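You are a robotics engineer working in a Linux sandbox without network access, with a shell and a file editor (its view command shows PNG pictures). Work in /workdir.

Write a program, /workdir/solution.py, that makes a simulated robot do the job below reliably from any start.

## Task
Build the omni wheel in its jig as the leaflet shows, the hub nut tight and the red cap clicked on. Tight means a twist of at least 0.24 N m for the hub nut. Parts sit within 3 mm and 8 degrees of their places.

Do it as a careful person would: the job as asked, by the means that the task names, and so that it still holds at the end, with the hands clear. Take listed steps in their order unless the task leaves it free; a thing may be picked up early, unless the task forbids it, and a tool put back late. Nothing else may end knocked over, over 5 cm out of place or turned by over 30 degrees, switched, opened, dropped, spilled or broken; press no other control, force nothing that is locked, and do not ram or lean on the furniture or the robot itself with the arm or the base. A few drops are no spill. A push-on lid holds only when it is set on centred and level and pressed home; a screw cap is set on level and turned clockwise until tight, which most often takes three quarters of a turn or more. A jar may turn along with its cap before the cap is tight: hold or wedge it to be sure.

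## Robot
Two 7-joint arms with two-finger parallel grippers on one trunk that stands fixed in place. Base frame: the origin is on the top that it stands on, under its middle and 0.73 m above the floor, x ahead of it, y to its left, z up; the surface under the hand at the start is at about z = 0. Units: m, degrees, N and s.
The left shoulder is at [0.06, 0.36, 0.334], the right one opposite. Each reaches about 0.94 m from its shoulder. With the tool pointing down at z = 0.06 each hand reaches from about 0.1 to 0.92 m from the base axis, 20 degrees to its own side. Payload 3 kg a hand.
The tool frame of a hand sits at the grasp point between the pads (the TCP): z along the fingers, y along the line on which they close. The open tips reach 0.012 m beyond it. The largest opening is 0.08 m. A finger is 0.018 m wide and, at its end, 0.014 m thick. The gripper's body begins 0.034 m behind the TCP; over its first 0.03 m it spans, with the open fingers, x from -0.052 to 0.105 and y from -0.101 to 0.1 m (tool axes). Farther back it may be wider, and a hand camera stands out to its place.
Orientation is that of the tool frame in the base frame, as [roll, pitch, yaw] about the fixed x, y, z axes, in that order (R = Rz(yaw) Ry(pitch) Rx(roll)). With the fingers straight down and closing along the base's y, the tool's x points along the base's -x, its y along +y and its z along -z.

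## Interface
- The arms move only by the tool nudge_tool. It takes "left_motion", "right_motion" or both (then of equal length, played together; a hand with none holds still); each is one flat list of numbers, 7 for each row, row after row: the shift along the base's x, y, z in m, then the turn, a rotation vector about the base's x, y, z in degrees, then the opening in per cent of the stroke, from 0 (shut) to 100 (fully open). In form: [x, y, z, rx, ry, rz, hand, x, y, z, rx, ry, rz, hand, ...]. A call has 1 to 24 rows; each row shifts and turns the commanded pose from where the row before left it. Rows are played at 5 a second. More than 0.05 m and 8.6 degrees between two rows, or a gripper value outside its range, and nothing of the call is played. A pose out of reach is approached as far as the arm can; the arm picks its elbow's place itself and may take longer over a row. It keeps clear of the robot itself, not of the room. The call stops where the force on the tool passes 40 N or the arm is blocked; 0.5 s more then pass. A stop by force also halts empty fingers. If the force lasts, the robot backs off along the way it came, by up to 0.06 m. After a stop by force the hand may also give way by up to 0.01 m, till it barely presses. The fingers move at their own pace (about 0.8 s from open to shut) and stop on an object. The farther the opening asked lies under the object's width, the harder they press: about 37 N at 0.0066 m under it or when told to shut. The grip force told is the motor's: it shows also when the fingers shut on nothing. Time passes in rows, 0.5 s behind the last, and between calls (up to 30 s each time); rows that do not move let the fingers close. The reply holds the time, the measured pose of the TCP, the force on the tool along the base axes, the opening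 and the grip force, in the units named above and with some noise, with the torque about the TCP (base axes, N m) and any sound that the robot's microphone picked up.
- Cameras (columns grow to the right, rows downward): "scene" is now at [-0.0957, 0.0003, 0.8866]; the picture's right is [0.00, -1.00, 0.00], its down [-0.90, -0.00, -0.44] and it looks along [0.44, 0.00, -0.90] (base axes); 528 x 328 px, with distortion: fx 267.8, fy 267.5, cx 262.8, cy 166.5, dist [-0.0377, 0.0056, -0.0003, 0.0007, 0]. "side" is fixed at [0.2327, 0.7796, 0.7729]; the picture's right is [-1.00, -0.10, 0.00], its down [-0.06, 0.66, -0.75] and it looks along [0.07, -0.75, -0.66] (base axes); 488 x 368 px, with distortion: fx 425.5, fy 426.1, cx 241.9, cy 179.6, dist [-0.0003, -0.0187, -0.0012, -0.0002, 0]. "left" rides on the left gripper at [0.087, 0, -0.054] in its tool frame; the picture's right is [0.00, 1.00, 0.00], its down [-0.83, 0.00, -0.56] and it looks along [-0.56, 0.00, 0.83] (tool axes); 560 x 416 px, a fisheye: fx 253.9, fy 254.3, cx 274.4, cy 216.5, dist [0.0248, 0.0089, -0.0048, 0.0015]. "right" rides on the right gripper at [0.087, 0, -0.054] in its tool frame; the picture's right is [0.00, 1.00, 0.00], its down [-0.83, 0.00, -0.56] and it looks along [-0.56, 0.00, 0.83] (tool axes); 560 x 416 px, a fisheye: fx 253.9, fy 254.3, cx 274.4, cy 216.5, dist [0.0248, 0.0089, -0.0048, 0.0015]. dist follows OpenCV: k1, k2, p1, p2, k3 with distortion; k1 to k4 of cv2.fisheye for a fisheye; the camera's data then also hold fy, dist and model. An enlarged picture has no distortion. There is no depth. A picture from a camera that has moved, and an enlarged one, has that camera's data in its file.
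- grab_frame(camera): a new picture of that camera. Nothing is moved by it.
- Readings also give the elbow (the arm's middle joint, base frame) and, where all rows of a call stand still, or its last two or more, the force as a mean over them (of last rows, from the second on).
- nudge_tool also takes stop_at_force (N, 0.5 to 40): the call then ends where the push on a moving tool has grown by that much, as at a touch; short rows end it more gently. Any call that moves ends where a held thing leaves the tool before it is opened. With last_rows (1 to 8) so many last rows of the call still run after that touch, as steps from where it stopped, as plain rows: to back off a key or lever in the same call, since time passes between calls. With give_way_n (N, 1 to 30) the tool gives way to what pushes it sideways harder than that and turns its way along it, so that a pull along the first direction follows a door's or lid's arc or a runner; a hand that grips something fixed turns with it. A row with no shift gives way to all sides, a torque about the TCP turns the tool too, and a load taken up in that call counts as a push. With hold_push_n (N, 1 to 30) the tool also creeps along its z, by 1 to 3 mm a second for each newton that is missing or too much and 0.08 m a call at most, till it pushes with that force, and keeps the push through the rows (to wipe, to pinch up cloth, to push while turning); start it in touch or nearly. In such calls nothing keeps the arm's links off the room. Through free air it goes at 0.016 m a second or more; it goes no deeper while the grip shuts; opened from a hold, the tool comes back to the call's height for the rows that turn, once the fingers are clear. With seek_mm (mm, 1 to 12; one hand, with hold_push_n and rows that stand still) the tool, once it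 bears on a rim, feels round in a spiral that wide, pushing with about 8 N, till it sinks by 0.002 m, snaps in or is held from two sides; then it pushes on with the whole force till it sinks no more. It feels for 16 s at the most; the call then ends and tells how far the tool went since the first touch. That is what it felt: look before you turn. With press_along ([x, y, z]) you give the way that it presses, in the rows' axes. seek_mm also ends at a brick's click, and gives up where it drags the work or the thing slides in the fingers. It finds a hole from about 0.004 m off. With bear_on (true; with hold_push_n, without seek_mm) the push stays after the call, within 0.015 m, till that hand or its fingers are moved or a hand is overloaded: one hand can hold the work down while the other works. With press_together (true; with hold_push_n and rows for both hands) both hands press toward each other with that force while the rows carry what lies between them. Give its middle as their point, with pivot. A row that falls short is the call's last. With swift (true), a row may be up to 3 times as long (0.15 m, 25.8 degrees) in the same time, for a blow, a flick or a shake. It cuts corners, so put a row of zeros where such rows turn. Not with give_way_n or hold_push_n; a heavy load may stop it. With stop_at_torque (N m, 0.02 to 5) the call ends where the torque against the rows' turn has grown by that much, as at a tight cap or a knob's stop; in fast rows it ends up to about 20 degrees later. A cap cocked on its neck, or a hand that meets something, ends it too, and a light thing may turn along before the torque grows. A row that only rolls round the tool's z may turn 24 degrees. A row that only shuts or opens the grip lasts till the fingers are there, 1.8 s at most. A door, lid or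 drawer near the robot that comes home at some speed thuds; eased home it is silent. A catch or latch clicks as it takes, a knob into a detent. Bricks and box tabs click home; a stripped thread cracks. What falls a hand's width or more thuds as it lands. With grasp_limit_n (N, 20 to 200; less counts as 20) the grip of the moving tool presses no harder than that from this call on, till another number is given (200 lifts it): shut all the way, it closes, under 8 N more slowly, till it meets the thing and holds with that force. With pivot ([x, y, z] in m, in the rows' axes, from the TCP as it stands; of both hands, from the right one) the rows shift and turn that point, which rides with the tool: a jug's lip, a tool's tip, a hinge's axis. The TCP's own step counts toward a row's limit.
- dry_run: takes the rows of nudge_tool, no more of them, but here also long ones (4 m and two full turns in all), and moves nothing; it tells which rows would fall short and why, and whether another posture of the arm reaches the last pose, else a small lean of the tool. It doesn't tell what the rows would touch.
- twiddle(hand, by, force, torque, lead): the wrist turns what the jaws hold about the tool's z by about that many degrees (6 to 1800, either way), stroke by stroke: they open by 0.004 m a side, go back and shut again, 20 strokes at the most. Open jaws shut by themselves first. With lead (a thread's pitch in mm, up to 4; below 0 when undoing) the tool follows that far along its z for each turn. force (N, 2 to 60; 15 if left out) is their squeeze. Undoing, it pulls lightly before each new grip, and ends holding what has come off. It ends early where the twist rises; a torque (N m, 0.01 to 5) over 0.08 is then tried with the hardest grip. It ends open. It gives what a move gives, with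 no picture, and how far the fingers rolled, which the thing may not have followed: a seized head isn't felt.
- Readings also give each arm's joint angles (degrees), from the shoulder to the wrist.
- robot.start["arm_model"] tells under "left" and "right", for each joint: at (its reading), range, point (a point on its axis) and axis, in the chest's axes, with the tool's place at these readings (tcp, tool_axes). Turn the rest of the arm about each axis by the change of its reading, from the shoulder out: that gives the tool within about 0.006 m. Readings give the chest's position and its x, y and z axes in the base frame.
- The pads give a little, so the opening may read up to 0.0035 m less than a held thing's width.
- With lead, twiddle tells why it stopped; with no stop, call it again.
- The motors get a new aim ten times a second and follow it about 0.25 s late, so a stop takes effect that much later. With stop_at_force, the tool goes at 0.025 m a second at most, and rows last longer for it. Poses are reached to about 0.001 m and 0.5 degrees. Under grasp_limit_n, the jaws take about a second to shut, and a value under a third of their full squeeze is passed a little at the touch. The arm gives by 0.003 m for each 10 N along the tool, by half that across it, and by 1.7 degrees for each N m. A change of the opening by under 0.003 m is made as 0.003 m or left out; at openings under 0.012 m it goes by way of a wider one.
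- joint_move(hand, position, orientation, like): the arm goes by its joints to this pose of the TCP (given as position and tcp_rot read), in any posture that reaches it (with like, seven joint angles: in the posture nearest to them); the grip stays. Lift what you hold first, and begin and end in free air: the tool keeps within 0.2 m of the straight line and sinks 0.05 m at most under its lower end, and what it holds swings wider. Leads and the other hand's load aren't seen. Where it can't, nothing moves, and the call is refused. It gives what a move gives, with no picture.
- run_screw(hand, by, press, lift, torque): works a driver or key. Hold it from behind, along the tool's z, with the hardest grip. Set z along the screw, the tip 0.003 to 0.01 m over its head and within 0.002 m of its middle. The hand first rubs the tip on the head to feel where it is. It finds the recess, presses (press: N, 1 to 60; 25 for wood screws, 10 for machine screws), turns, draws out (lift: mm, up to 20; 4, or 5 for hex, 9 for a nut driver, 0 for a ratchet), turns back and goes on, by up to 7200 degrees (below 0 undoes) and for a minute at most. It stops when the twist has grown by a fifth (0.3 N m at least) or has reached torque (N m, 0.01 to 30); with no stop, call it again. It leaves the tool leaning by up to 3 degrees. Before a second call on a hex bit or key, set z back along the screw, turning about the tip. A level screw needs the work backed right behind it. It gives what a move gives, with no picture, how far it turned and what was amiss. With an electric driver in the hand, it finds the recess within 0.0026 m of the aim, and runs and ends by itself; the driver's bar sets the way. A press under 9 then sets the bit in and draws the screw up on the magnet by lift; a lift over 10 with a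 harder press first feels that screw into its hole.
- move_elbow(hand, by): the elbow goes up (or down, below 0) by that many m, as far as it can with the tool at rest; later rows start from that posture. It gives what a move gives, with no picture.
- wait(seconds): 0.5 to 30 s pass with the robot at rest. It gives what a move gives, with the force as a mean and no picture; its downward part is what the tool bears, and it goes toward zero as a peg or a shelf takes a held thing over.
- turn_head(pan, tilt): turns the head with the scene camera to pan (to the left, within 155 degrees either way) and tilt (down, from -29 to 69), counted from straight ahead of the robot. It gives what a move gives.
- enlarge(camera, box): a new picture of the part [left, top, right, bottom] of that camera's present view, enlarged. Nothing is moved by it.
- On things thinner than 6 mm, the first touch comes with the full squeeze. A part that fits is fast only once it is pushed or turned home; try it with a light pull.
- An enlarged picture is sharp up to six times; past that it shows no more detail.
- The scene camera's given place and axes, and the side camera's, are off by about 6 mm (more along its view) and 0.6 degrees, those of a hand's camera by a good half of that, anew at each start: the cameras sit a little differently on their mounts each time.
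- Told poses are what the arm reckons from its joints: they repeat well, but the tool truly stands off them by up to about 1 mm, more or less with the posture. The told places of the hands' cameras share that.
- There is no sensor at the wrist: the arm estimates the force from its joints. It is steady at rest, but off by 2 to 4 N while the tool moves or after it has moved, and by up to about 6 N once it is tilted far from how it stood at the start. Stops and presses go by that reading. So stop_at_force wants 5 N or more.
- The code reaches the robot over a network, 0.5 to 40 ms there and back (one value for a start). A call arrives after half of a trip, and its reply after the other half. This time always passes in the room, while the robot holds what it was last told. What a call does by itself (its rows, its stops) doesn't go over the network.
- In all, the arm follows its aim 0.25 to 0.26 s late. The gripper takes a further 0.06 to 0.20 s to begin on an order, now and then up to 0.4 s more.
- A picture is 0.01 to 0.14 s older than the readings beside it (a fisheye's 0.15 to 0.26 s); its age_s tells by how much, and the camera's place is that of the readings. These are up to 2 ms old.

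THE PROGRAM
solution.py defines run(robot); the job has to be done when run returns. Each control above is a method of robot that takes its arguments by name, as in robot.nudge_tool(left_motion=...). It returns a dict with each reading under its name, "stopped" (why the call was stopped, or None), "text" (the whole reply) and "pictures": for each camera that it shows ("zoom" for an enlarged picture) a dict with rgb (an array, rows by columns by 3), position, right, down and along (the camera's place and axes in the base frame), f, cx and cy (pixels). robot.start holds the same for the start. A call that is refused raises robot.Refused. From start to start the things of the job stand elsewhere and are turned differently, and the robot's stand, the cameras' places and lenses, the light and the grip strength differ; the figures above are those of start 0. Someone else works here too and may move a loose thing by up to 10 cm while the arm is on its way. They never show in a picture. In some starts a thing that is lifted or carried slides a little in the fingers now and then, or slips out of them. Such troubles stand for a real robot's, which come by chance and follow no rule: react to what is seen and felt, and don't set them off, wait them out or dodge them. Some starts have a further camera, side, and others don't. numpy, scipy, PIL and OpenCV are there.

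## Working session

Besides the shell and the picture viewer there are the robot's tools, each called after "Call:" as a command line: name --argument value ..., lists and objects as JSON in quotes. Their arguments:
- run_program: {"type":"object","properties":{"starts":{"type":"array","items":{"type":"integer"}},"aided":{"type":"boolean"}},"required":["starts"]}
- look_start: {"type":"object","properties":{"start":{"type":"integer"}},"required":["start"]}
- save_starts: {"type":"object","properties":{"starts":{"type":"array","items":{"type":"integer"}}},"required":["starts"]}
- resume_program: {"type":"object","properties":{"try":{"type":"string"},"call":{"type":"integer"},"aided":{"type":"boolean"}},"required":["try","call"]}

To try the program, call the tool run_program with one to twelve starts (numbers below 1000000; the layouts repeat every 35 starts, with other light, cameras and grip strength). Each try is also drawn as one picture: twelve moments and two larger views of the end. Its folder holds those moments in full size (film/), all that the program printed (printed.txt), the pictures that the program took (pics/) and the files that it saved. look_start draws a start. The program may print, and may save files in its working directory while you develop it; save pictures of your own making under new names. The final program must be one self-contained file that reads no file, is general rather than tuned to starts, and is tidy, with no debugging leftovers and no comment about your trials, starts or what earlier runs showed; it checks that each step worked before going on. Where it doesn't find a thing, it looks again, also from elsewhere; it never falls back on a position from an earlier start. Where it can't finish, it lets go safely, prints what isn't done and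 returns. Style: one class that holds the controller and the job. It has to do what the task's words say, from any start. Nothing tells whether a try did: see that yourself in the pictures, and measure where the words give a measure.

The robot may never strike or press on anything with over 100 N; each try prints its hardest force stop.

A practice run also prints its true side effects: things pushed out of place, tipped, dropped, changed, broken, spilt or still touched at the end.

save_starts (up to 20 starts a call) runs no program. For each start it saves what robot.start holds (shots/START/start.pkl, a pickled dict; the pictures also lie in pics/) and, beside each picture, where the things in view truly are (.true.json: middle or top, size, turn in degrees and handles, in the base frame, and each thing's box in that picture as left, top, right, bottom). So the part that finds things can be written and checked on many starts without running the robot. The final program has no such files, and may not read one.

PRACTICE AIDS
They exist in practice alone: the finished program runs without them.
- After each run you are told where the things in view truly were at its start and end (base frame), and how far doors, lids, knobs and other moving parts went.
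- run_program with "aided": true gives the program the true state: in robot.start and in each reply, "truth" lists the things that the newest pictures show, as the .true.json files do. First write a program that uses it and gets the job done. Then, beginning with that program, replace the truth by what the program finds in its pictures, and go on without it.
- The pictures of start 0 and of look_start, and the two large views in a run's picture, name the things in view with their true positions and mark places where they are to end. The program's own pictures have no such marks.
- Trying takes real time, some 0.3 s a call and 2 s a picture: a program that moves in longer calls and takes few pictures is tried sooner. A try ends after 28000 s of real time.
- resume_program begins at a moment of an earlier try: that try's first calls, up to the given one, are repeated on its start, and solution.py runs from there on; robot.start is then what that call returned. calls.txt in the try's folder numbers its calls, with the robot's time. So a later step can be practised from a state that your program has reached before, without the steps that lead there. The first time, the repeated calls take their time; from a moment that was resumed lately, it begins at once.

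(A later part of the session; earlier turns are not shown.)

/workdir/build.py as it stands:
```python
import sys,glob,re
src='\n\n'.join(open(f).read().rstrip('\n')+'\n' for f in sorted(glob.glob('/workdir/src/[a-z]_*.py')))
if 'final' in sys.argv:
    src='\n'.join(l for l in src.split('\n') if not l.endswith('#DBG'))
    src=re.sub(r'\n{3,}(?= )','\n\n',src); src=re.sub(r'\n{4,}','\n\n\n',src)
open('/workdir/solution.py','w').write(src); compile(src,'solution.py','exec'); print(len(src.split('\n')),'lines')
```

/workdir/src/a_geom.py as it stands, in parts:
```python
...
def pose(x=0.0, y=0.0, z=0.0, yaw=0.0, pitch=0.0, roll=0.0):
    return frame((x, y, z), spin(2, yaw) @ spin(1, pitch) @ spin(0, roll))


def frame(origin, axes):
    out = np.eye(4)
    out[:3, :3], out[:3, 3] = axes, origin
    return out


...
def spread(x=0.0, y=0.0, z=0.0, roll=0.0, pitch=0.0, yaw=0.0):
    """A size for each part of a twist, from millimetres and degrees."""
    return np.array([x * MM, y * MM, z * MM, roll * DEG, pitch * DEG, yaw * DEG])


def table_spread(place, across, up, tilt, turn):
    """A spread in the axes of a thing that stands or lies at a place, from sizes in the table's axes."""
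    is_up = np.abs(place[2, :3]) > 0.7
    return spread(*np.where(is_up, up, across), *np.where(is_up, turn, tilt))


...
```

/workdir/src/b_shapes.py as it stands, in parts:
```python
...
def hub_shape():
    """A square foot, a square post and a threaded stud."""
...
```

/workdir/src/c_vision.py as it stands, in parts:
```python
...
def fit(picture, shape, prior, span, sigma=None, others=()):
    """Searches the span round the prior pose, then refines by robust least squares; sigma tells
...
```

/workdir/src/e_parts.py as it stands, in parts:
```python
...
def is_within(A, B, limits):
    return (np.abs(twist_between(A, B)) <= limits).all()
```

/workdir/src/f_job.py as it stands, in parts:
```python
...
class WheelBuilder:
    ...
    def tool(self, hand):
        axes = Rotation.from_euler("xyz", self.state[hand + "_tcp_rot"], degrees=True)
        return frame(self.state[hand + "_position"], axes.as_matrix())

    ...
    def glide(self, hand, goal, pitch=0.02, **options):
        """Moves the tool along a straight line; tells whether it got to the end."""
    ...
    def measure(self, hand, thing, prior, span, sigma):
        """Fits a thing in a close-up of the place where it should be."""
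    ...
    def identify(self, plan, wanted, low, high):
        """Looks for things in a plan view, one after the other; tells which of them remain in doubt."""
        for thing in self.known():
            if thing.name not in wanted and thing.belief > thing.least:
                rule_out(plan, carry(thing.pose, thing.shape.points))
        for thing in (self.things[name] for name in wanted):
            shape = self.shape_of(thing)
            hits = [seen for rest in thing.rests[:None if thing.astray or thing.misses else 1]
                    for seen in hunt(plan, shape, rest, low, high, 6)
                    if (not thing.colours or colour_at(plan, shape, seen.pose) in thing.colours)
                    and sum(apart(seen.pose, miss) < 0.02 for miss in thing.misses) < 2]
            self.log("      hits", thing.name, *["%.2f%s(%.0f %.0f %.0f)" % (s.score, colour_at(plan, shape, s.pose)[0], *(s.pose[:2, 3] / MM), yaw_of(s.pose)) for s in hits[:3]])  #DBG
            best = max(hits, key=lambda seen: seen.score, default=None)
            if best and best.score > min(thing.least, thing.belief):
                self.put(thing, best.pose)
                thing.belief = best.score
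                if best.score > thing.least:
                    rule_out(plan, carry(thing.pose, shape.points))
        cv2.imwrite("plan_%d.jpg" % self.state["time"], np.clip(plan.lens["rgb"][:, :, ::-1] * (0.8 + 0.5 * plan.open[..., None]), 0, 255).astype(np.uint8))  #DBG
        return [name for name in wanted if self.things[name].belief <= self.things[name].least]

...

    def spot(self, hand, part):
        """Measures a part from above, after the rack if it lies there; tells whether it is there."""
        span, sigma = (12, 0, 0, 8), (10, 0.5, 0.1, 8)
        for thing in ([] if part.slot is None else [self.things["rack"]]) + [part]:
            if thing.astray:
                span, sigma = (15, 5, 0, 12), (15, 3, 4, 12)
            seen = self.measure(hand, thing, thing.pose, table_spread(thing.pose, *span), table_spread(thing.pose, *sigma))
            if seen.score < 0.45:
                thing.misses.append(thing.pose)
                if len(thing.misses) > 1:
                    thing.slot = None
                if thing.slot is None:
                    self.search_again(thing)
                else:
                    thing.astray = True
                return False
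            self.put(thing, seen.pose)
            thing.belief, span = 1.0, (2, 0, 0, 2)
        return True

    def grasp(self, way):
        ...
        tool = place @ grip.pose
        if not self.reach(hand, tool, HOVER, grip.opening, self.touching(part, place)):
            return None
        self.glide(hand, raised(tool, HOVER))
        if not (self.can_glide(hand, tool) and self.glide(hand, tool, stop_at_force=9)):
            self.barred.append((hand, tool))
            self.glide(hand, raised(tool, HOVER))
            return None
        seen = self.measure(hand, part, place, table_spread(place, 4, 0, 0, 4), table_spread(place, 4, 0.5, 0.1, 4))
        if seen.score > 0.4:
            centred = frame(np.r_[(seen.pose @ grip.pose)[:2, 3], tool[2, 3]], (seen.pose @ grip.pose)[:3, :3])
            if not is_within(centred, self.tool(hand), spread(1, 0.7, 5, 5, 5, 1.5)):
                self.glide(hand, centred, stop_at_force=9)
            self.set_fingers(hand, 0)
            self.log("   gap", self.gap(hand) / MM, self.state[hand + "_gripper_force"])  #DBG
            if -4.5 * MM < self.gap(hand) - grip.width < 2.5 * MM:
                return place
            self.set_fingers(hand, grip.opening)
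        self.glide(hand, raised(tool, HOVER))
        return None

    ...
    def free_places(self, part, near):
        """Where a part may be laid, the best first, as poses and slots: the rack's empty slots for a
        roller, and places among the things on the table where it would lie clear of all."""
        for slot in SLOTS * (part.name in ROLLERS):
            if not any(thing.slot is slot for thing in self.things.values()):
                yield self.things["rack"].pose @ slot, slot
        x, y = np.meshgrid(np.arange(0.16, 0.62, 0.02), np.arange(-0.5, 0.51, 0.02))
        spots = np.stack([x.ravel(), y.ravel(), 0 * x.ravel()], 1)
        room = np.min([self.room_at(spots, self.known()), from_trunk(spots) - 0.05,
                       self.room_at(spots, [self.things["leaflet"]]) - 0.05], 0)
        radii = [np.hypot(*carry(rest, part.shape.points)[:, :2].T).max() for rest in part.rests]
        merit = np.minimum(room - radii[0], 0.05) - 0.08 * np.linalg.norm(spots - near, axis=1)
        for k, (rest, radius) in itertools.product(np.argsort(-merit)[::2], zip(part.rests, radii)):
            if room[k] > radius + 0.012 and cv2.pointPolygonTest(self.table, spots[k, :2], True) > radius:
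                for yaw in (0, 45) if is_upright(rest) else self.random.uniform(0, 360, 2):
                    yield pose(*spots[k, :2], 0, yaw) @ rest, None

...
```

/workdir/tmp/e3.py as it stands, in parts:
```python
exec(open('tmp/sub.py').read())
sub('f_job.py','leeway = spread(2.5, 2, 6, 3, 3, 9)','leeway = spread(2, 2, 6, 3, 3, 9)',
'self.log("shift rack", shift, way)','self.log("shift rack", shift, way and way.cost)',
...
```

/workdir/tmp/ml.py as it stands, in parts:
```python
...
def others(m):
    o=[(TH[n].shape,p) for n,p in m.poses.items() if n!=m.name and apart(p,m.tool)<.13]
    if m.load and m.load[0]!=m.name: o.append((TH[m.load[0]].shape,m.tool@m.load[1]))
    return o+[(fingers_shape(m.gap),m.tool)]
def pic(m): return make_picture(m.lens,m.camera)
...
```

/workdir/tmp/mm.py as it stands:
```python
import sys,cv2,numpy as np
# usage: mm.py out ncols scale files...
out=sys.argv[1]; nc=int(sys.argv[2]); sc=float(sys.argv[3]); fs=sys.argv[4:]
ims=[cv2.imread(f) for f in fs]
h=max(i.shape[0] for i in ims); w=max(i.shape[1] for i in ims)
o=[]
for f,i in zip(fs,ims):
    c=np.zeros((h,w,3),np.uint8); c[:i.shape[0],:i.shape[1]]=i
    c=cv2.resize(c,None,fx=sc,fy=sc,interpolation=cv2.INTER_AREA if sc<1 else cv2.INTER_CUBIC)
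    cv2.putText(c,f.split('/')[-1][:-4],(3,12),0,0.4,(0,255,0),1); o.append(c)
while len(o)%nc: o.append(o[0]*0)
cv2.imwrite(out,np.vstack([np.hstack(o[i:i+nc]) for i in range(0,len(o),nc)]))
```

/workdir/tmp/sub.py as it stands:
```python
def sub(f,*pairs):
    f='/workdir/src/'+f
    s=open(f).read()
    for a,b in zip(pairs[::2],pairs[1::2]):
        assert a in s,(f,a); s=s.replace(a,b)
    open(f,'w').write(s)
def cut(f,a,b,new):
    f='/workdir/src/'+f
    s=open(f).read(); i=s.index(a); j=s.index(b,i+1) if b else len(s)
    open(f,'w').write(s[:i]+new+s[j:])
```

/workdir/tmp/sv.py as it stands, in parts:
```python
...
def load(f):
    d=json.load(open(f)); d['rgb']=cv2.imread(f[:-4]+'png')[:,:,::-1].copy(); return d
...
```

```bash
cd /workdir && ls runs/028_start117/v0[01]*.jpg | sed -n 11,16p; ls runs/028_start107/v0[01]*.jpg | sed -n 11,16p; python3 tmp/mm.py tmp/m.jpg 3 0.8 $(ls runs/028_start117/v0[01]*.jpg | sed -n 12,14p) $(ls runs/028_start107/v0[01]*.jpg | sed -n 11,13p); cat src/c_vision.py
```

```text
runs/028_start117/v011_130_hub.jpg
runs/028_start117/v012_182_hub.jpg
runs/028_start117/v013_202_hub.jpg
runs/028_start117/v014_207_hub.jpg
runs/028_start117/v015_212_hub.jpg
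runs/028_start117/v016_218_hub.jpg
runs/028_start107/v011_123_hub.jpg
runs/028_start107/v012_135_hub.jpg
runs/028_start107/v013_369_hub.jpg
runs/028_start107/v014_597_hub.jpg
runs/028_start107/v015_1046_hub.jpg
runs/028_start107/v016_1488_hub.jpg
# ------------------------------------------------------------------ pictures

def told_camera(data):
    axes = Rotation.from_matrix(np.stack([data[k] for k in ("right", "down", "along")], 1))
    return frame(data["position"], axes.as_matrix())


def make_view(lens, camera):
    """A camera at a pose; the lens is the data that comes with its pictures."""
    return Record(lens=lens, camera=camera, size=np.array(lens["rgb"].shape[1::-1]))


def make_picture(lens, camera, grain=None):
    """A view with its picture. Its maps tell for eight directions how clearly an edge runs that way."""
    picture = make_view(lens, camera)
    picture.smooth = cv2.GaussianBlur(lens["rgb"].astype(np.float32), (0, 0), 0.9)
    steps = np.linalg.norm(picture.smooth[::3, 2:] - picture.smooth[::3, :-2], axis=2)
    picture.grain = grain or max(float(np.median(np.append(steps[steps > 0], 0))) / 2, 0.3)
    gx, gy = (cv2.Sobel(picture.smooth, cv2.CV_32F, *order, scale=0.125) for order in ((1, 0), (0, 1)))
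    xx, yy, xy = ((a * b).sum(2) for a, b in ((gx, gx), (gy, gy), (gx, gy)))
    angle, grid = np.arctan2(2 * xy, xx - yy) / 2, np.indices(xx.shape, np.float32)[::-1]
    crest = np.all([xx + yy >= cv2.remap(xx + yy, *(grid + [sign * np.cos(angle), sign * np.sin(angle)]), cv2.INTER_LINEAR)
                    for sign in (1, -1)], 0)
    xx, yy, xy = (cv2.GaussianBlur(one, (0, 0), 1.0) for one in (xx, yy, xy))
    scale = crest / (xx + yy + (2 * picture.grain) ** 2)
    picture.maps = [(255 * np.clip(((yy - xx) * np.cos(a) + 2 * xy * np.sin(a)) * scale, 0, 1) ** 2).astype(np.uint8)
                    for a in np.arange(8) * np.pi / 4]
    return picture


def widened(maps, radius):
    brush = cv2.getStructuringElement(cv2.MORPH_ELLIPSE, (2 * int(radius) + 1,) * 2)
    return [cv2.dilate(one, brush) for one in maps]


def map_for(runs):
    """The edge map that each direction in a picture belongs to."""
    return np.rint(np.arctan2(-runs[:, 1], runs[:, 0]) * 8 / np.pi).astype(int) % 8


def project(view, points):
    local = carry(inverse(view.camera), points)
    x, y, z = local[..., 0], local[..., 1], local[..., 2]
    model, k = view.lens.get("model"), view.lens.get("dist")
    if model == "fisheye":
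        r = np.hypot(x, y) + 1e-12
        t = np.arctan2(r, z)
        scale = t * (1 + t**2 * (k[0] + t**2 * (k[1] + t**2 * (k[2] + t**2 * k[3])))) / r
        x, y, seen = x * scale, y * scale, t < 1.08
    else:
        seen = z > 0.3 * np.hypot(x, y)
        x, y = x / np.where(seen, z, 1), y / np.where(seen, z, 1)
        if model == "radial":
            r2 = x * x + y * y
            scale = 1 + r2 * (k[0] + r2 * (k[1] + r2 * k[4]))
            x, y = (x * scale + 2 * k[2] * x * y + k[3] * (r2 + 2 * x * x),
                    y * scale + 2 * k[3] * x * y + k[2] * (r2 + 2 * y * y))
    f = view.lens["f"]
    pixels = np.stack([f * x + view.lens["cx"], view.lens.get("fy", f) * y + view.lens["cy"]], -1)
    return np.where(seen[..., None], pixels, -1e4)


def shows(view, pixels, border=3):
    return ((pixels > border) & (pixels < view.size - 1 - border)).all(-1)


def sample(picture, pixels):
    """The colours at a two-dimensional array of pixels."""
    return cv2.remap(picture.smooth, pixels.astype(np.float32), None, cv2.INTER_CUBIC,
                     borderMode=cv2.BORDER_REPLICATE)


def edges_in(picture, shape, place, others=()):
    """The shape's visible edges in the picture: their pixels and directions, how they move with a
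    twist of the shape, and the share of them that the other things leave to be seen."""
    eye = picture.camera[:3, 3]
    local, along = outline(shape, carry(inverse(place), eye))
    points = carry(place, local)
    pixels = project(picture, points)
    keep = shows(picture, pixels)
    for other, its_place in others:
        keep &= ~hidden_by(other, carry(inverse(its_place), points), carry(inverse(its_place), eye))
    local, along, points, pixels = local[keep], along[keep], points[keep], pixels[keep]
    flow = np.stack([project(picture, points + 1e-5 * axis) - pixels for axis in place[:3, :3].T], -1) / 1e-5
    tangent = unit(np.einsum("nij,nj->ni", flow, along))
    motion = np.concatenate([flow, np.cross(local[:, None], flow)], 2)
    return pixels, tangent, motion, keep.sum() / max(len(keep), 1)


def colour_steps(picture, pixels, normal, reach):
    """The colour steps along each normal, shading apart: offsets, and strengths from 0 (no step) to 1."""
    offsets = np.arange(-reach - 1.5, reach + 1.6, 0.5)
    tangent = np.stack([normal[:, 1], -normal[:, 0]], 1)
    across = pixels[:, None] + offsets[:, None] * normal[:, None]
    profile = sum(sample(picture, across + k * tangent[:, None]) for k in (-3, -1.5, 0, 1.5, 3)) / 5
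    rise = profile[:, 2:] - profile[:, :-2]
    slope = np.linalg.norm(rise - np.median(rise, axis=1, keepdims=True), axis=-1)
    before, here, after = slope[:, :-2], slope[:, 1:-1], slope[:, 2:]
    peak = (here > before) & (here >= after) & shows(picture, across[:, 2:-2])
    fine = np.where(peak, 0.25 * (after - before) / np.maximum(2 * here - before - after, 1e-6), 0)
    return offsets[2:-2] + fine, peak * here**2 / (here**2 + (3 * picture.grain) ** 2)


def search(picture, shape, place, span, others):
    """The best pose on a grid of twists within the span, from coarse to fine."""
    pixels, tangent, motion, _ = edges_in(picture, shape, place, others)
    free = np.flatnonzero(span)
    if len(pixels) < 10 or not len(free):
        return place
    sway = np.sqrt((motion[..., free] ** 2).sum(1).mean(0)) * span[free]
    pitch = max(2.0, (np.prod(2 * np.maximum(sway, 2)) / 12000) ** (1 / len(free)))
    counts = np.ceil(sway / pitch).astype(int)
    grid = np.stack(np.meshgrid(*[np.linspace(-s, s, 2 * n + 1) for s, n in zip(span[free], counts)]), -1)
    grid = grid.reshape(-1, len(free))
    u, v = (np.clip(np.rint(pixels[:, k] + grid @ motion[:, k, free].T), 0, picture.size[k] - 1).astype(int)
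            for k in (0, 1))
    window = np.s_[v.min():v.max() + 1, u.min():u.max() + 1]
    maps = np.array([cv2.GaussianBlur(one, (0, 0), pitch / 2)
                     for one in widened([one[window] for one in picture.maps], pitch / 2)])
    twist = np.zeros(6)
    twist[free] = grid[maps[map_for(tangent), v - v.min(), u - u.min()].sum(1).argmax()]
    place = twisted(place, twist)
    return search(picture, shape, place, span * 0.4, others) if sway.max() > 15 else place


def fit(picture, shape, prior, span, sigma=None, others=()):
    """Searches the span round the prior pose, then refines by robust least squares; sigma tells
    how far the pose may leave the prior. The score is the share of the visible edges that the
    picture bears out."""
    place = search(picture, shape, prior, span, others)
    firmness = 1 / np.maximum(span if sigma is None else sigma, 1e-6) ** 2
    for widths in ((2.5, 2.0, 1.5), (1.3, 1.0, 0.8, 0.8)):
        pixels, tangent, motion, cover = edges_in(picture, shape, place, others)
        if len(pixels) < 10:
            return Record(pose=prior, information=np.zeros((6, 6)), score=0.0, cover=0.0)
        normal = np.stack([-tangent[:, 1], tangent[:, 0]], 1)
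        jacobian = np.einsum("ni,nij->nj", normal, motion)
        offsets, strength = colour_steps(picture, pixels, normal, 3 * np.ceil(widths[0]))
        twist, rows = np.zeros(6), np.arange(len(pixels))
        for width in widths:
            weight = strength * np.exp(-0.5 * ((offsets - (jacobian @ twist)[:, None]) / width) ** 2)
            best = weight.argmax(1)
            weighted = jacobian.T * weight[rows, best] / 4
            information = weighted @ jacobian
            twist = np.linalg.solve(information + np.diag(firmness),
                                    weighted @ offsets[rows, best] + firmness * twist_between(place, prior))
        place = twisted(place, twist)
    return Record(pose=place, information=information, score=weight[rows, best].mean(), cover=cover)


def colour_at(picture, shape, place):
    """The name of the colour that the picture shows within the shape, judged against the table's."""
    inner = shape.middle + (shape.points - shape.middle) * (0.7, 0.7, 1)
    own = np.median(sample(picture, project(picture, carry(place, inner))[None])[0], 0)
    red, green, blue = np.log((own.clip(0) + 4) / (picture.usual + 4))
    hues = {"black" if green < -0.5 else "grey": (0, 0), "blue": (-0.25, 0.4), "yellow": (0.1, -0.4), "red": (0.7, 0)}
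    return min(hues, key=lambda name: np.hypot(hues[name][0] - red + green, hues[name][1] - blue + green))


def make_plan(pictures, low, high, pitch):
    """One picture of the table between two corners, as if taken straight down from the same place."""
    eye = pictures[0].camera[:3, 3]
    x, y = np.meshgrid(np.arange(low[0], high[0], pitch), np.arange(high[1], low[1], -pitch))
    ground = np.stack([x, y, 0 * x], -1)
    total, weights = np.zeros(ground.shape, np.float32), np.zeros(x.shape, np.float32)
    for picture in pictures:
        pixels = project(picture, ground).astype(np.float32)
        weight = np.clip(np.minimum(pixels, picture.size - 1 - pixels).min(-1), 0, 20).astype(np.float32)
        total += weight[..., None] * cv2.remap(picture.lens["rgb"], pixels, None, cv2.INTER_LINEAR)
        weights += weight
    lens = {"rgb": total / np.maximum(weights, 1e-6)[..., None], "f": eye[2] / pitch,
            "cx": (eye[0] - low[0]) / pitch, "cy": (high[1] - eye[1]) / pitch}
    plan = make_picture(lens, frame(eye, spin(0, 180)), float(np.median([picture.grain for picture in pictures])))
    plan.open = cv2.erode((weights > 0).astype(np.uint8), np.ones((9, 9), np.uint8))
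    plan.maps, plan.usual = [one * plan.open for one in plan.maps], np.median(plan.smooth[plan.open > 0], 0)
    return plan


def rule_out(plan, points):
    """Marks what the hull of these points hides as no place to look for things."""
    points = points[points[:, 2] < 0.85 * plan.camera[2, 3]]
    pixels = project(plan, points)
    pixels = pixels[pixels[:, 0] > -1e4]
    if len(pixels) > 2:
        cv2.fillConvexPoly(plan.open, cv2.convexHull(pixels.astype(np.int32)), 0)


def hunt(plan, shape, rest, low, high, count):
    """The likeliest poses of a shape in a plan view, between two corners; rest is its pose
    before it is turned about z and shifted."""
    eye, pitch = plan.camera[:3, 3], plan.camera[2, 3] / plan.lens["f"]
    slack = np.clip(shape.radius / 20, 1.6 * pitch, 8 * MM)
    maps = np.array(widened(plan.maps, round(slack / pitch) + 1), np.int16)
    maps -= np.roll(maps, 4, axis=0) // 2
    sweep = np.linalg.norm((shape.points @ rest[:3, :3].T)[:, :2], axis=1).max()
    period = shape.period if is_upright(rest) else 360
    yaws = np.linspace(0, period, int(period * DEG * sweep / (2 * slack)) + 1, endpoint=False)
    xs, ys = (np.arange(a, b, 1.5 * slack) for a, b in zip(low, high))
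    fewest = 0.4 * min(160, len(shape.edges))
    scores = np.zeros((len(yaws), len(ys), len(xs)), np.float32)
    blocks = [np.array_split(np.arange(len(v)), int(np.ptp(v) / (0.35 * eye[2])) + 1) for v in (ys, xs)]
    for (k, yaw), rows, columns in itertools.product(enumerate(yaws), *blocks):
        turned, middle = pose(yaw=yaw) @ rest, np.array([xs[columns].mean(), ys[rows].mean(), 0])
        own_eye = carry(inverse(turned), eye - middle)
        if shape.front is not None and shape.front @ unit(own_eye) < 0.05:
            continue
        points, along = outline(shape, own_eye, 160)
        points, along = carry(turned, points), along @ turned[:3, :3].T
        ways = map_for(project(plan, middle + points + MM * along) - project(plan, middle + points))
        zoom = plan.lens["f"] / np.maximum(eye[2] - points[:, 2:], 0.05)
        u = np.rint(plan.lens["cx"] + zoom * (xs[columns] + points[:, :1] - eye[0])).astype(int)
        v = np.rint(plan.lens["cy"] - zoom * (ys[rows] + points[:, 1:2] - eye[1])).astype(int)
        u, v = np.clip(u, 0, plan.size[0] - 1), np.clip(v, 0, plan.size[1] - 1)
        total = sum(maps[way][np.ix_(b, a)].astype(np.float32) for way, a, b in zip(ways, u, v))
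        scores[k, rows[0]:rows[-1] + 1, columns[0]:columns[-1] + 1] = total / max(len(ways), fewest) / 255
    spots = project(plan, np.stack(np.broadcast_arrays(xs, ys[:, None], rest[2, 3] + shape.middle[2]), -1))
    best = scores.max(0) * cv2.remap(plan.open, spots.astype(np.float32), None, cv2.INTER_NEAREST)
    span, found = np.array([2 * slack, 2 * slack, 0, 0, 0, 2 * slack / sweep * (period > 0)]), []
    while len(found) < count and best.max() > 0.1:
        row, column = np.unravel_index(best.argmax(), best.shape)
        place = pose(xs[column], ys[row], 0, yaws[scores[:, row, column].argmax()])
        seen = fit(plan, joined([(shape, rest)], period), place, span)
        found.append(Record(pose=seen.pose @ rest, score=(seen.score * seen.cover + best[row, column]) / 2))
        best[np.hypot(xs - xs[column], ys[:, None] - ys[row]) < min(shape.radius, 0.03)] = 0
    return sorted(found, key=lambda seen: -seen.score)


def box_round(view, points, margin):
    """The part of a camera's view that shows these points with a margin, or None."""
    corners = np.array(list(itertools.product((-margin, margin), repeat=3)))
    pixels = project(view, (points[:, None] + corners).reshape(-1, 3))
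    pixels = pixels[pixels[:, 0] > -1e4]
    if not len(pixels):
        return None
    low, high = np.clip(pixels.min(0), 0, view.size), np.clip(pixels.max(0), 0, view.size)
    return np.r_[low, high].astype(int) if (high - low).min() > 12 else None


def tiles_of(box, count):
    """Overlapping boxes that cover a box, count of them along each side."""
    size = (box[2:] - box[:2]) / count
    for corner in itertools.product(range(count), repeat=2):
        low = box[:2] + size * corner
        yield np.r_[np.maximum(low - 0.06 * size, box[:2]), np.minimum(low + 1.06 * size, box[2:])].astype(int)


def solve_mount(sightings, guess):
    """How a hand's camera is twisted on its mount and where the jig lies on the table, from
    sightings of the jig: the camera's told pose, the jig's pose in it, and the information.
    Also tells how many of the sightings agree with that."""
    weights = [np.linalg.cholesky(np.linalg.inv(np.linalg.inv(information + np.eye(6))
                                                + np.diag(spread(0.2, 0.2, 0.2, 0.05, 0.05, 0.05) ** 2))).T
               for _, _, information in sightings]

    def errors(p):
        jig = pose(p[6], p[7], 0, p[8])
        return np.concatenate([p[:6] / spread(3, 3, 6, 0.4, 0.4, 0.4)] + [
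            weight @ twist_between(twisted(camera, p[:6]) @ seen, jig)
            for weight, (camera, seen, _) in zip(weights, sightings)])

    p = least_squares(errors, np.r_[np.zeros(6), guess[:2, 3], yaw_of(guess)], x_scale="jac", loss="soft_l1").x
    print("   chi", np.abs(errors(p)[6:]).reshape(-1, 6).max(1).round(1), file=open("log.txt", "a"))  #DBG
    return p[:6], pose(p[6], p[7], 0, p[8]), (np.abs(errors(p)[6:]).reshape(-1, 6).max(1) < 5).sum()
```

View /workdir/tmp/m.jpg

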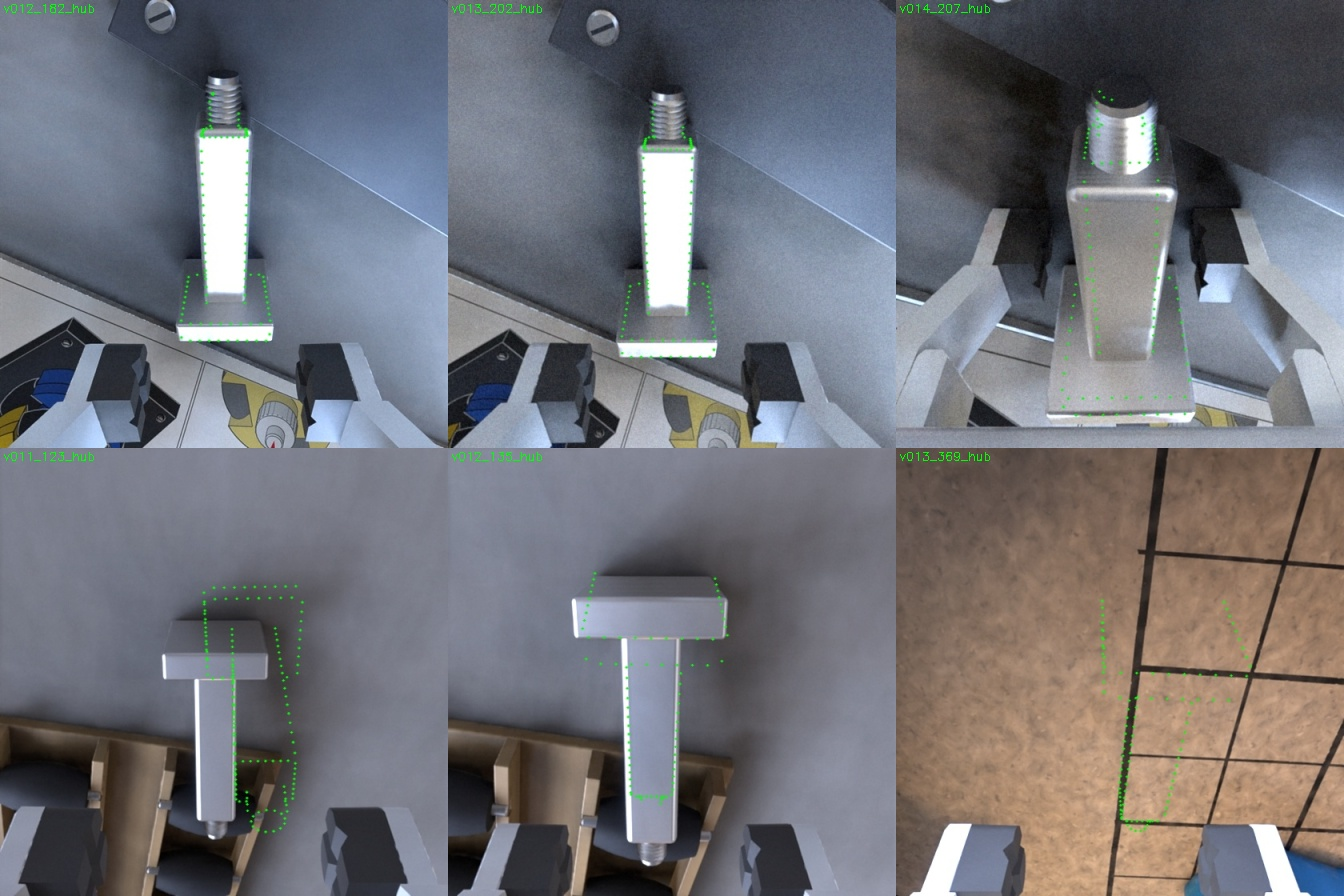

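```bash
cd /workdir && cat tmp/ml.py; cat > tmp/h7.py <<'EOF'
exec(open('/workdir/tmp/ml.py').read())
import time
ims=[]
for f in ['runs/028_start117/m012.pkl','runs/028_start117/m013.pkl','runs/028_start107/m012.pkl','runs/028_start133/m012.pkl','runs/028_start136/m012.pkl']:
    m=pickle.load(open(f,'rb')); P=pic(m); S=hub_shape(); O=others(m)
    for pitch in (0,-15):
      for span,sigma in [((15,5,0,12),(15,3,4,12)),((15,5,10,12),(15,3,10,12))]:
        pr=m['prior']
        pr=pr@pose(pitch=pitch*(-1 if pr[2,0]>0 else 1))
        t=time.time()
        seen=max((fit(P,S,pr,sh*table_spread(pr,*span),table_spread(pr,*sigma),O) for sh in (0,.3,1)),key=lambda s:s.score)
        print(f[5:],pitch,span,round(seen.score,2),(seen.pose@[0,0,.046,1])[:3].round(3),round(np.degrees(np.arccos(seen.pose[2,2])),1),round(time.time()-t,1))
EOF
OMP_NUM_THREADS=1 timeout 550 python3 tmp/h7.py
```

```text
import pickle,glob,sys,time
for f in sorted(glob.glob('/workdir/src/[a-e]_*.py')): exec(open(f).read())
cv2.setNumThreads(0); TH=make_things()
def ms(*runs):
    out=[]
    for r in runs:
        for f in sorted(glob.glob(f'/workdir/runs/{r}/m*.pkl')):
            m=Record(**pickle.load(open(f,'rb'))); m.file=f[14:]; out.append(m)
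    return out
def others(m):
    o=[(TH[n].shape,p) for n,p in m.poses.items() if n!=m.name and apart(p,m.tool)<.13]
    if m.load and m.load[0]!=m.name: o.append((TH[m.load[0]].shape,m.tool@m.load[1]))
    return o+[(fingers_shape(m.gap),m.tool)]
def pic(m): return make_picture(m.lens,m.camera)
def fmt(w): return "(%.1f %.1f %.1f | %.1f %.1f %.1f)" % (*(w[:3, 3] / MM), *Rotation.from_matrix(w[:3, :3]).as_euler("xyz", degrees=True))
def draw(m,shape,place,sc=1.5,crop=True):
    p=pic(m); im=np.clip(m.lens['rgb'][:,:,::-1]*(110/max(np.median(m.lens['rgb']),60)),0,255).astype(np.uint8); im=cv2.resize(im,None,fx=sc,fy=sc,interpolation=cv2.INTER_CUBIC)
    for q in edges_in(p,shape,place,others(m))[0]: cv2.circle(im,tuple(np.rint(((q+.5)*sc-.5)*8).astype(int).tolist()),7,(0,255,0),-1,cv2.LINE_AA,3)
    return im
def sheet(ims,nc,out='/workdir/tmp/a.png'):
    h=max(i.shape[0] for i in ims); w=max(i.shape[1] for i in ims); o=[]
    for i in ims: c=np.zeros((h,w,3),np.uint8); c[:i.shape[0],:i.shape[1]]=i; o.append(c)
    while len(o)%nc: o.append(o[0]*0)
    cv2.imwrite(out,np.vstack([np.hstack(o[i:i+nc]) for i in range(0,len(o),nc)]))
def dims(M,fn,x,free,z,n=3,sig=spread(3,3,.15,.1,.1,3),w0=2.5):
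    P=[pic(m) for m in M]; O=[others(m) for m in M]; T=[pose(*m.pose[:2,3],z(m),yaw_of(m.pose)) for m in M]; T0=list(T)
    def alledges(s,eye): return np.vstack([s.edges]+[moved(contour(h,r,carry(inverse(t),eye)/MM),t) for h,r,t in s.rounds])
    for it in range(n):
        s=fn(x); S=[fn({**x,k:x[k]+.002}) for k in free]; k=len(free); N=k+6*len(M); H=np.zeros((N,N)); g=np.zeros(N); sc=[]
        for i,(p,o,t) in enumerate(zip(P,O,T)):
            eye=carry(inverse(t),p.camera[:3,3]); E=alledges(s,eye); px,nn,J,_=edges_in(p,s,t,o)
            allpx=project(p,carry(t,E[:,:3]*MM)); idx=np.linalg.norm(px[:,None]-allpx,axis=2).argmin(1)
            D=np.stack([((project(p,carry(t,alledges(q,eye)[idx,:3]*MM))-px)*nn).sum(1)/.002 for q in S],1)
            of,st=colour_steps(p,px,nn,9); w=st*np.exp(-.5*(of/(w0 if it<n-2 else 1.3))**2); b=w.argmax(1); r=np.arange(len(px)); w=w[r,b]; sc.append(w.mean())
            A=np.zeros((len(px),N)); A[:,:k]=D; A[:,k+6*i:k+6*i+6]=J; H+=A.T*w@A/4; g+=A.T*w@of[r,b]/4
            sl=slice(k+6*i,k+6*i+6); H[sl,sl]+=np.diag(1/sig**2); g[sl]+=twist_between(t,T0[i])/sig**2
        H[:k,:k]+=np.eye(k)*.5; d=np.linalg.solve(H,g); x={**x,**{a:x[a]+e for a,e in zip(free,d)}}
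        T=[twisted(t,d[k+6*i:k+6*i+6]) for i,t in enumerate(T)]
    print({a:round(float(x[a]),2) for a in free},np.round(sc,2),np.round([t[2,3]/MM for t in T],1)); return x,TTraceback (most recent call last):
  File "/workdir/tmp/h7.py", line 5, in <module>
    m=pickle.load(open(f,'rb')); P=pic(m); S=hub_shape(); O=others(m)
                                   ~~~^^^
  File "<string>", line 14, in pic
AttributeError: 'dict' object has no attribute 'lens'
```

```bash
cd /workdir && sed -i "s/m=pickle.load(open(f,'rb'));/m=Record(**pickle.load(open(f,'rb')));/; s/m\['prior'\]/m.prior/" tmp/h7.py && OMP_NUM_THREADS=1 timeout 550 python3 tmp/h7.py
```

```text
028_start117/m012.pkl 0 (15, 5, 0, 12) 0.56 [0.391 0.242 0.006] 97.9 0.7
028_start117/m012.pkl 0 (15, 5, 10, 12) 0.58 [0.383 0.236 0.017] 90.0 2.2
028_start117/m012.pkl -15 (15, 5, 0, 12) 0.52 [0.383 0.236 0.022] 82.9 0.4
028_start117/m012.pkl -15 (15, 5, 10, 12) 0.55 [0.386 0.237 0.016] 89.1 2.7
028_start117/m013.pkl 0 (15, 5, 0, 12) 0.54 [0.39  0.241 0.008] 96.8 0.3
028_start117/m013.pkl 0 (15, 5, 10, 12) 0.54 [0.39  0.241 0.008] 96.6 1.9
028_start117/m013.pkl -15 (15, 5, 0, 12) 0.46 [0.391 0.24  0.016] 82.0 0.4
028_start117/m013.pkl -15 (15, 5, 10, 12) 0.52 [0.385 0.237 0.017] 87.7 3.0
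028_start107/m012.pkl 0 (15, 5, 0, 12) 0.41 [ 0.722 -0.08   0.01 ] 97.5 0.3
028_start107/m012.pkl 0 (15, 5, 10, 12) 0.58 [ 0.726 -0.079  0.02 ] 83.5 1.2
028_start107/m012.pkl -15 (15, 5, 0, 12) 0.59 [ 0.727 -0.079  0.022] 82.7 0.3
028_start107/m012.pkl -15 (15, 5, 10, 12) 0.72 [ 0.727 -0.079  0.027] 79.6 1.2
028_start133/m012.pkl 0 (15, 5, 0, 12) 0.6 [ 0.472 -0.194  0.012] 98.4 0.3
028_start133/m012.pkl 0 (15, 5, 10, 12) 0.6 [ 0.472 -0.194  0.012] 98.4 1.3
028_start133/m012.pkl -15 (15, 5, 0, 12) 0.4 [ 0.472 -0.194  0.023] 82.9 0.3
028_start133/m012.pkl -15 (15, 5, 10, 12) 0.57 [ 0.474 -0.194  0.009] 97.4 1.3
028_start136/m012.pkl 0 (15, 5, 0, 12) 0.75 [0.463 0.098 0.012] 98.2 0.4
028_start136/m012.pkl 0 (15, 5, 10, 12) 0.72 [0.463 0.097 0.013] 98.1 1.5
028_start136/m012.pkl -15 (15, 5, 0, 12) 0.44 [0.465 0.104 0.013] 86.0 0.4
028_start136/m012.pkl -15 (15, 5, 10, 12) 0.56 [0.464 0.102 0.011] 93.6 2.6
```

```bash
cd /workdir && cat > tmp/h7.py <<'EOF'
exec(open('/workdir/tmp/ml.py').read())
import time
ims=[]
for f in ['runs/028_start117/m014.pkl','runs/028_start117/m016.pkl','runs/028_start117/m018.pkl','runs/028_start133/m013.pkl','runs/028_start136/m013.pkl','runs/028_start105/m013.pkl','runs/028_start105/m016.pkl']:
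    m=Record(**pickle.load(open(f,'rb'))); P=pic(m); S=hub_shape(); O=others(m)
    for span,sigma in [((4,0,0,4),(4,.5,.1,4)),((8,5,12,4),(8,3,10,4)),((10,5,15,4),(10,3,12,4))]:
        pr=m.prior
        t=time.time()
        seen=max((fit(P,S,pr,sh*table_spread(pr,*span),table_spread(pr,*sigma),O) for sh in (0,.3,1)),key=lambda s:s.score)
        print(f[5:],span,round(seen.score,2),(seen.pose@[0,0,.046,1])[:3].round(3),round(np.degrees(np.arccos(seen.pose[2,2])),1),round(time.time()-t,1))
EOF
OMP_NUM_THREADS=1 timeout 550 python3 tmp/h7.py
```

```text
028_start117/m014.pkl (4, 0, 0, 4) 0.26 [0.393 0.243 0.008] 96.8 0.1
028_start117/m014.pkl (8, 5, 12, 4) 0.5 [0.383 0.236 0.02 ] 86.6 3.6
028_start117/m014.pkl (10, 5, 15, 4) 0.55 [0.382 0.236 0.02 ] 87.4 2.3
028_start117/m016.pkl (4, 0, 0, 4) 0.29 [0.39  0.241 0.009] 97.8 0.1
028_start117/m016.pkl (8, 5, 12, 4) 0.51 [0.383 0.236 0.021] 86.7 3.2
028_start117/m016.pkl (10, 5, 15, 4) 0.54 [0.383 0.236 0.02 ] 86.8 2.1
028_start117/m018.pkl (4, 0, 0, 4) 0.27 [0.391 0.241 0.009] 97.0 0.1
028_start117/m018.pkl (8, 5, 12, 4) 0.47 [0.382 0.235 0.021] 86.0 2.7
028_start117/m018.pkl (10, 5, 15, 4) 0.47 [0.382 0.236 0.021] 86.3 2.1
028_start133/m013.pkl (4, 0, 0, 4) 0.54 [ 0.473 -0.195  0.012] 98.3 0.1
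028_start133/m013.pkl (8, 5, 12, 4) 0.58 [ 0.474 -0.194  0.012] 98.2 1.1
028_start133/m013.pkl (10, 5, 15, 4) 0.56 [ 0.473 -0.195  0.012] 98.3 1.4
028_start136/m013.pkl (4, 0, 0, 4) 0.62 [0.463 0.097 0.012] 98.1 0.1
028_start136/m013.pkl (8, 5, 12, 4) 0.66 [0.463 0.097 0.012] 97.7 1.6
028_start136/m013.pkl (10, 5, 15, 4) 0.68 [0.463 0.097 0.013] 98.5 1.6
028_start105/m013.pkl (4, 0, 0, 4) 0.63 [ 0.271 -0.334  0.013] 97.6 0.1
028_start105/m013.pkl (8, 5, 12, 4) 0.66 [ 0.271 -0.335  0.013] 98.5 1.6
028_start105/m013.pkl (10, 5, 15, 4) 0.67 [ 0.271 -0.335  0.012] 98.5 2.9
028_start105/m016.pkl (4, 0, 0, 4) 0.44 [ 0.387 -0.16   0.013] 98.0 0.1
028_start105/m016.pkl (8, 5, 12, 4) 0.58 [ 0.387 -0.16   0.012] 98.2 4.2
028_start105/m016.pkl (10, 5, 15, 4) 0.57 [ 0.385 -0.16   0.012] 98.0 2.6
```

```bash
cd /workdir && cat > tmp/e.py <<'EOF'
exec(open('tmp/sub.py').read())
sub('f_job.py','''    def spot(self, hand, part):
        """Measures a part from above, after the rack if it lies there; tells whether it is there."""
        span, sigma = (12, 0, 0, 8), (10, 0.5, 0.1, 8)
        for thing in ([] if part.slot is None else [self.things["rack"]]) + [part]:
            if thing.astray:
                span, sigma = (15, 5, 0, 12), (15, 3, 4, 12)
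            seen = self.measure(hand, thing, thing.pose, table_spread(thing.pose, *span), table_spread(thing.pose, *sigma))
            if seen.score < 0.45:
''','''    def measure_at_rest(self, hand, thing, prior, across, turn):
        """Measures a thing that may be so many millimetres and degrees off its place on the table.
        One that has fallen may be farther off, and may lie aslant on something."""
        span, sigma = (across, 0, 0, turn), (max(across, 4), 0.5, 0.1, max(turn, 4))
        if thing.astray:
            span, sigma = (max(across, 10), 5, 12, turn + 4), (max(across, 10), 3, 10, turn + 4)
        return self.measure(hand, thing, prior, table_spread(prior, *span), table_spread(prior, *sigma))

    def spot(self, hand, part):
        """Measures a part from above, after the rack if it lies there; tells whether it is there."""
        doubt = 12, 8
        for thing in ([] if part.slot is None else [self.things["rack"]]) + [part]:
            seen = self.measure_at_rest(hand, thing, thing.pose, *doubt)
            if seen.score < 0.45:
''',
'''            thing.belief, span = 1.0, (2, 0, 0, 2)
''','''            thing.belief, doubt = 1.0, (2, 2)
''',
'''        seen = self.measure(hand, part, place, table_spread(place, 4, 0, 0, 4), table_spread(place, 4, 0.5, 0.1, 4))
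        if seen.score > 0.4:
            centred = frame(np.r_[(seen.pose @ grip.pose)[:2, 3], tool[2, 3]], (seen.pose @ grip.pose)[:3, :3])
            if not is_within(centred, self.tool(hand), spread(1, 0.7, 5, 5, 5, 1.5)):
                self.glide(hand, centred, stop_at_force=9)
''','''        seen = self.measure_at_rest(hand, part, place, 4, 4)
        if seen.score > 0.4:
            centred = seen.pose @ grip.pose
            centred[2, 3] = centred[2, 3] if part.astray else tool[2, 3]
            if not is_within(centred, self.tool(hand), spread(1, 0.7, 3, 4, 4, 1.5)):
                self.glide(hand, centred, stop_at_force=9)
''',
'''        for k, (rest, radius) in itertools.product(np.argsort(-merit)[::2], zip(part.rests, radii)):''',
'''        for k, (rest, radius) in itertools.product(np.argsort(-merit)[::2], zip(part.rests, radii)):''',
'''for s in hits[:3]])  #DBG''','''for s in sorted(hits, key=lambda s: -s.score)[:3]])  #DBG''')
EOF
python3 tmp/e.py && python3 build.py
```

```text
1728 lines
```

Call:
run_program --starts '[117,107]'

```text
start 117: the program ran to its end; ended at 257 s after 177 calls; force stops 0; side effects: none; picture: runs/029_start117/film.png
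truly, at the start (base frame, m): wheel hub middle [0.395, 0.244, 0.046], turned -155.0 degrees; roller carrier middle [0.024, 0.497, 0.008], turned 66.0 degrees; wheel roller middle [0.122, 0.107, 0.02], turned -79.0 degrees; wheel roller middle [0.132, 0.056, 0.02], turned -79.0 degrees; wheel roller middle [0.142, 0.005, 0.02], turned -79.0 degrees; wheel roller middle [0.153, -0.046, 0.02], turned -79.0 degrees; carrier cover middle [0.314, 0.395, 0.01], turned -169.0 degrees; roller carrier middle [0.28, 0.569, 0.008], turned 87.0 degrees; wheel roller middle [0.197, 0.122, 0.02], turned -79.0 degrees; wheel roller middle [0.207, 0.071, 0.02], turned -79.0 degrees; wheel roller middle [0.217, 0.02, 0.02], turned -79.0 degrees; wheel roller middle [0.227, -0.031, 0.02], turned -79.0 degrees; carrier cover middle [0.443, 0.587, 0.01], turned -14.0 degrees; hub nut middle [0.292, -0.139, 0.011], turned 43.0 degrees; hub cap middle [0.399, -0.055, 0.007], turned 21.0 degrees; wheel leaflet middle [0.557, 0.268, 0.133], turned -93.0 degrees
truly, at the end (base frame, m): wheel hub middle [0.28, 0.25, 0.054], turned -90.0 degrees; roller carrier middle [0.024, 0.497, 0.008], turned 66.0 degrees; wheel roller middle [0.122, 0.107, 0.02], turned -79.0 degrees; wheel roller middle [0.132, 0.056, 0.02], turned -79.0 degrees; wheel roller middle [0.142, 0.005, 0.02], turned -79.0 degrees; wheel roller middle [0.153, -0.046, 0.02], turned -79.0 degrees; carrier cover middle [0.314, 0.395, 0.01], turned -169.0 degrees; roller carrier middle [0.28, 0.569, 0.008], turned 87.0 degrees; wheel roller middle [0.197, 0.122, 0.02], turned -79.0 degrees; wheel roller middle [0.207, 0.071, 0.02], turned -79.0 degrees; wheel roller middle [0.217, 0.02, 0.02], turned -79.0 degrees; wheel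 roller middle [0.227, -0.031, 0.02], turned -79.0 degrees; carrier cover middle [0.443, 0.587, 0.01], turned -14.0 degrees; hub nut middle [0.292, -0.139, 0.011], turned 43.0 degrees; hub cap middle [0.399, -0.055, 0.007], turned 21.0 degrees
truly, parts that move: second right window handle turns from 0 (shut) to 90 (open) degrees: 0 at the start, 0 to 0 on the way, 0 at the end
The wheel is built; the nut bore a twist of 0.00 N m.

start 107: the program ran to its end; ended at 245 s after 172 calls; force stops 0; side effects: none; picture: runs/029_start107/film.png
truly, at the start (base frame, m): wheel hub middle [0.741, -0.075, 0.046], turned -75.0 degrees; roller carrier middle [0.194, -0.222, 0.008], turned -7.0 degrees; wheel roller middle [0.523, -0.099, 0.02], turned 4.0 degrees; wheel roller middle [0.575, -0.095, 0.02], turned 4.0 degrees; wheel roller middle [0.627, -0.092, 0.02], turned 4.0 degrees; wheel roller middle [0.679, -0.089, 0.02], turned 4.0 degrees; carrier cover middle [0.155, 0.005, 0.01], turned -173.0 degrees; roller carrier middle [0.011, -0.169, 0.008], turned 8.0 degrees; wheel roller middle [0.518, -0.023, 0.02], turned 4.0 degrees; wheel roller middle [0.57, -0.019, 0.02], turned 4.0 degrees; wheel roller middle [0.622, -0.016, 0.02], turned 4.0 degrees; wheel roller middle [0.674, -0.013, 0.02], turned 4.0 degrees; carrier cover middle [0.08, 0.164, 0.01], turned 18.0 degrees; hub nut middle [0.662, 0.103, 0.011], turned 17.0 degrees; hub cap middle [0.332, -0.195, 0.007], turned 176.0 degrees; wheel leaflet middle [0.422, 0.278, 0.133], turned -4.0 degrees
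truly, at the end (base frame, m): wheel hub middle [0.35, -0.02, 0.054], turned 90.0 degrees; roller carrier middle [0.194, -0.222, 0.008], turned -7.0 degrees; wheel roller middle [0.523, -0.098, 0.02], turned 4.0 degrees; wheel roller middle [0.575, -0.095, 0.02], turned 4.0 degrees; wheel roller middle [0.627, -0.092, 0.02], turned 4.0 degrees; wheel roller middle [0.679, -0.089, 0.02], turned 4.0 degrees; carrier cover middle [0.155, 0.005, 0.01], turned -173.0 degrees; roller carrier middle [0.011, -0.169, 0.008], turned 8.0 degrees; wheel roller middle [0.518, -0.023, 0.02], turned 4.0 degrees; wheel roller middle [0.57, -0.019, 0.02], turned 4.0 degrees; wheel roller middle [0.622, -0.016, 0.02], turned 4.0 degrees; wheel roller middle [0.674, -0.013, 0.02], turned 4.0 degrees; carrier cover middle [0.08, 0.164, 0.01], turned 18.0 degrees; hub nut middle [0.662, 0.103, 0.011], turned 17.0 degrees; hub cap middle [0.332, -0.195, 0.007], turned 176.0 degrees
The wheel is built; the nut bore a twist of 0.00 N m.
```

```bash
cd /workdir && echo '{"roller":2,"nut":1,"cap":1,"blue cover":1,"yellow carrier":1,"sway":2}' > tmp/drop.json; cat tmp/sum.sh
```

```text
for d in "$@"; do echo "== $d"; grep -h "NOT SEATED\|LOST\|peck [2-9]\|FAILED\|NO WAY\|refused\|dry run\|off aim\|SOUND\|set down\|touch at\|press\|score 0\.[0-3]\|other posture\|stopped: [^s]\|stopped: stopped.*: [^t]" $d/log.txt | cut -c1-170; done
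```

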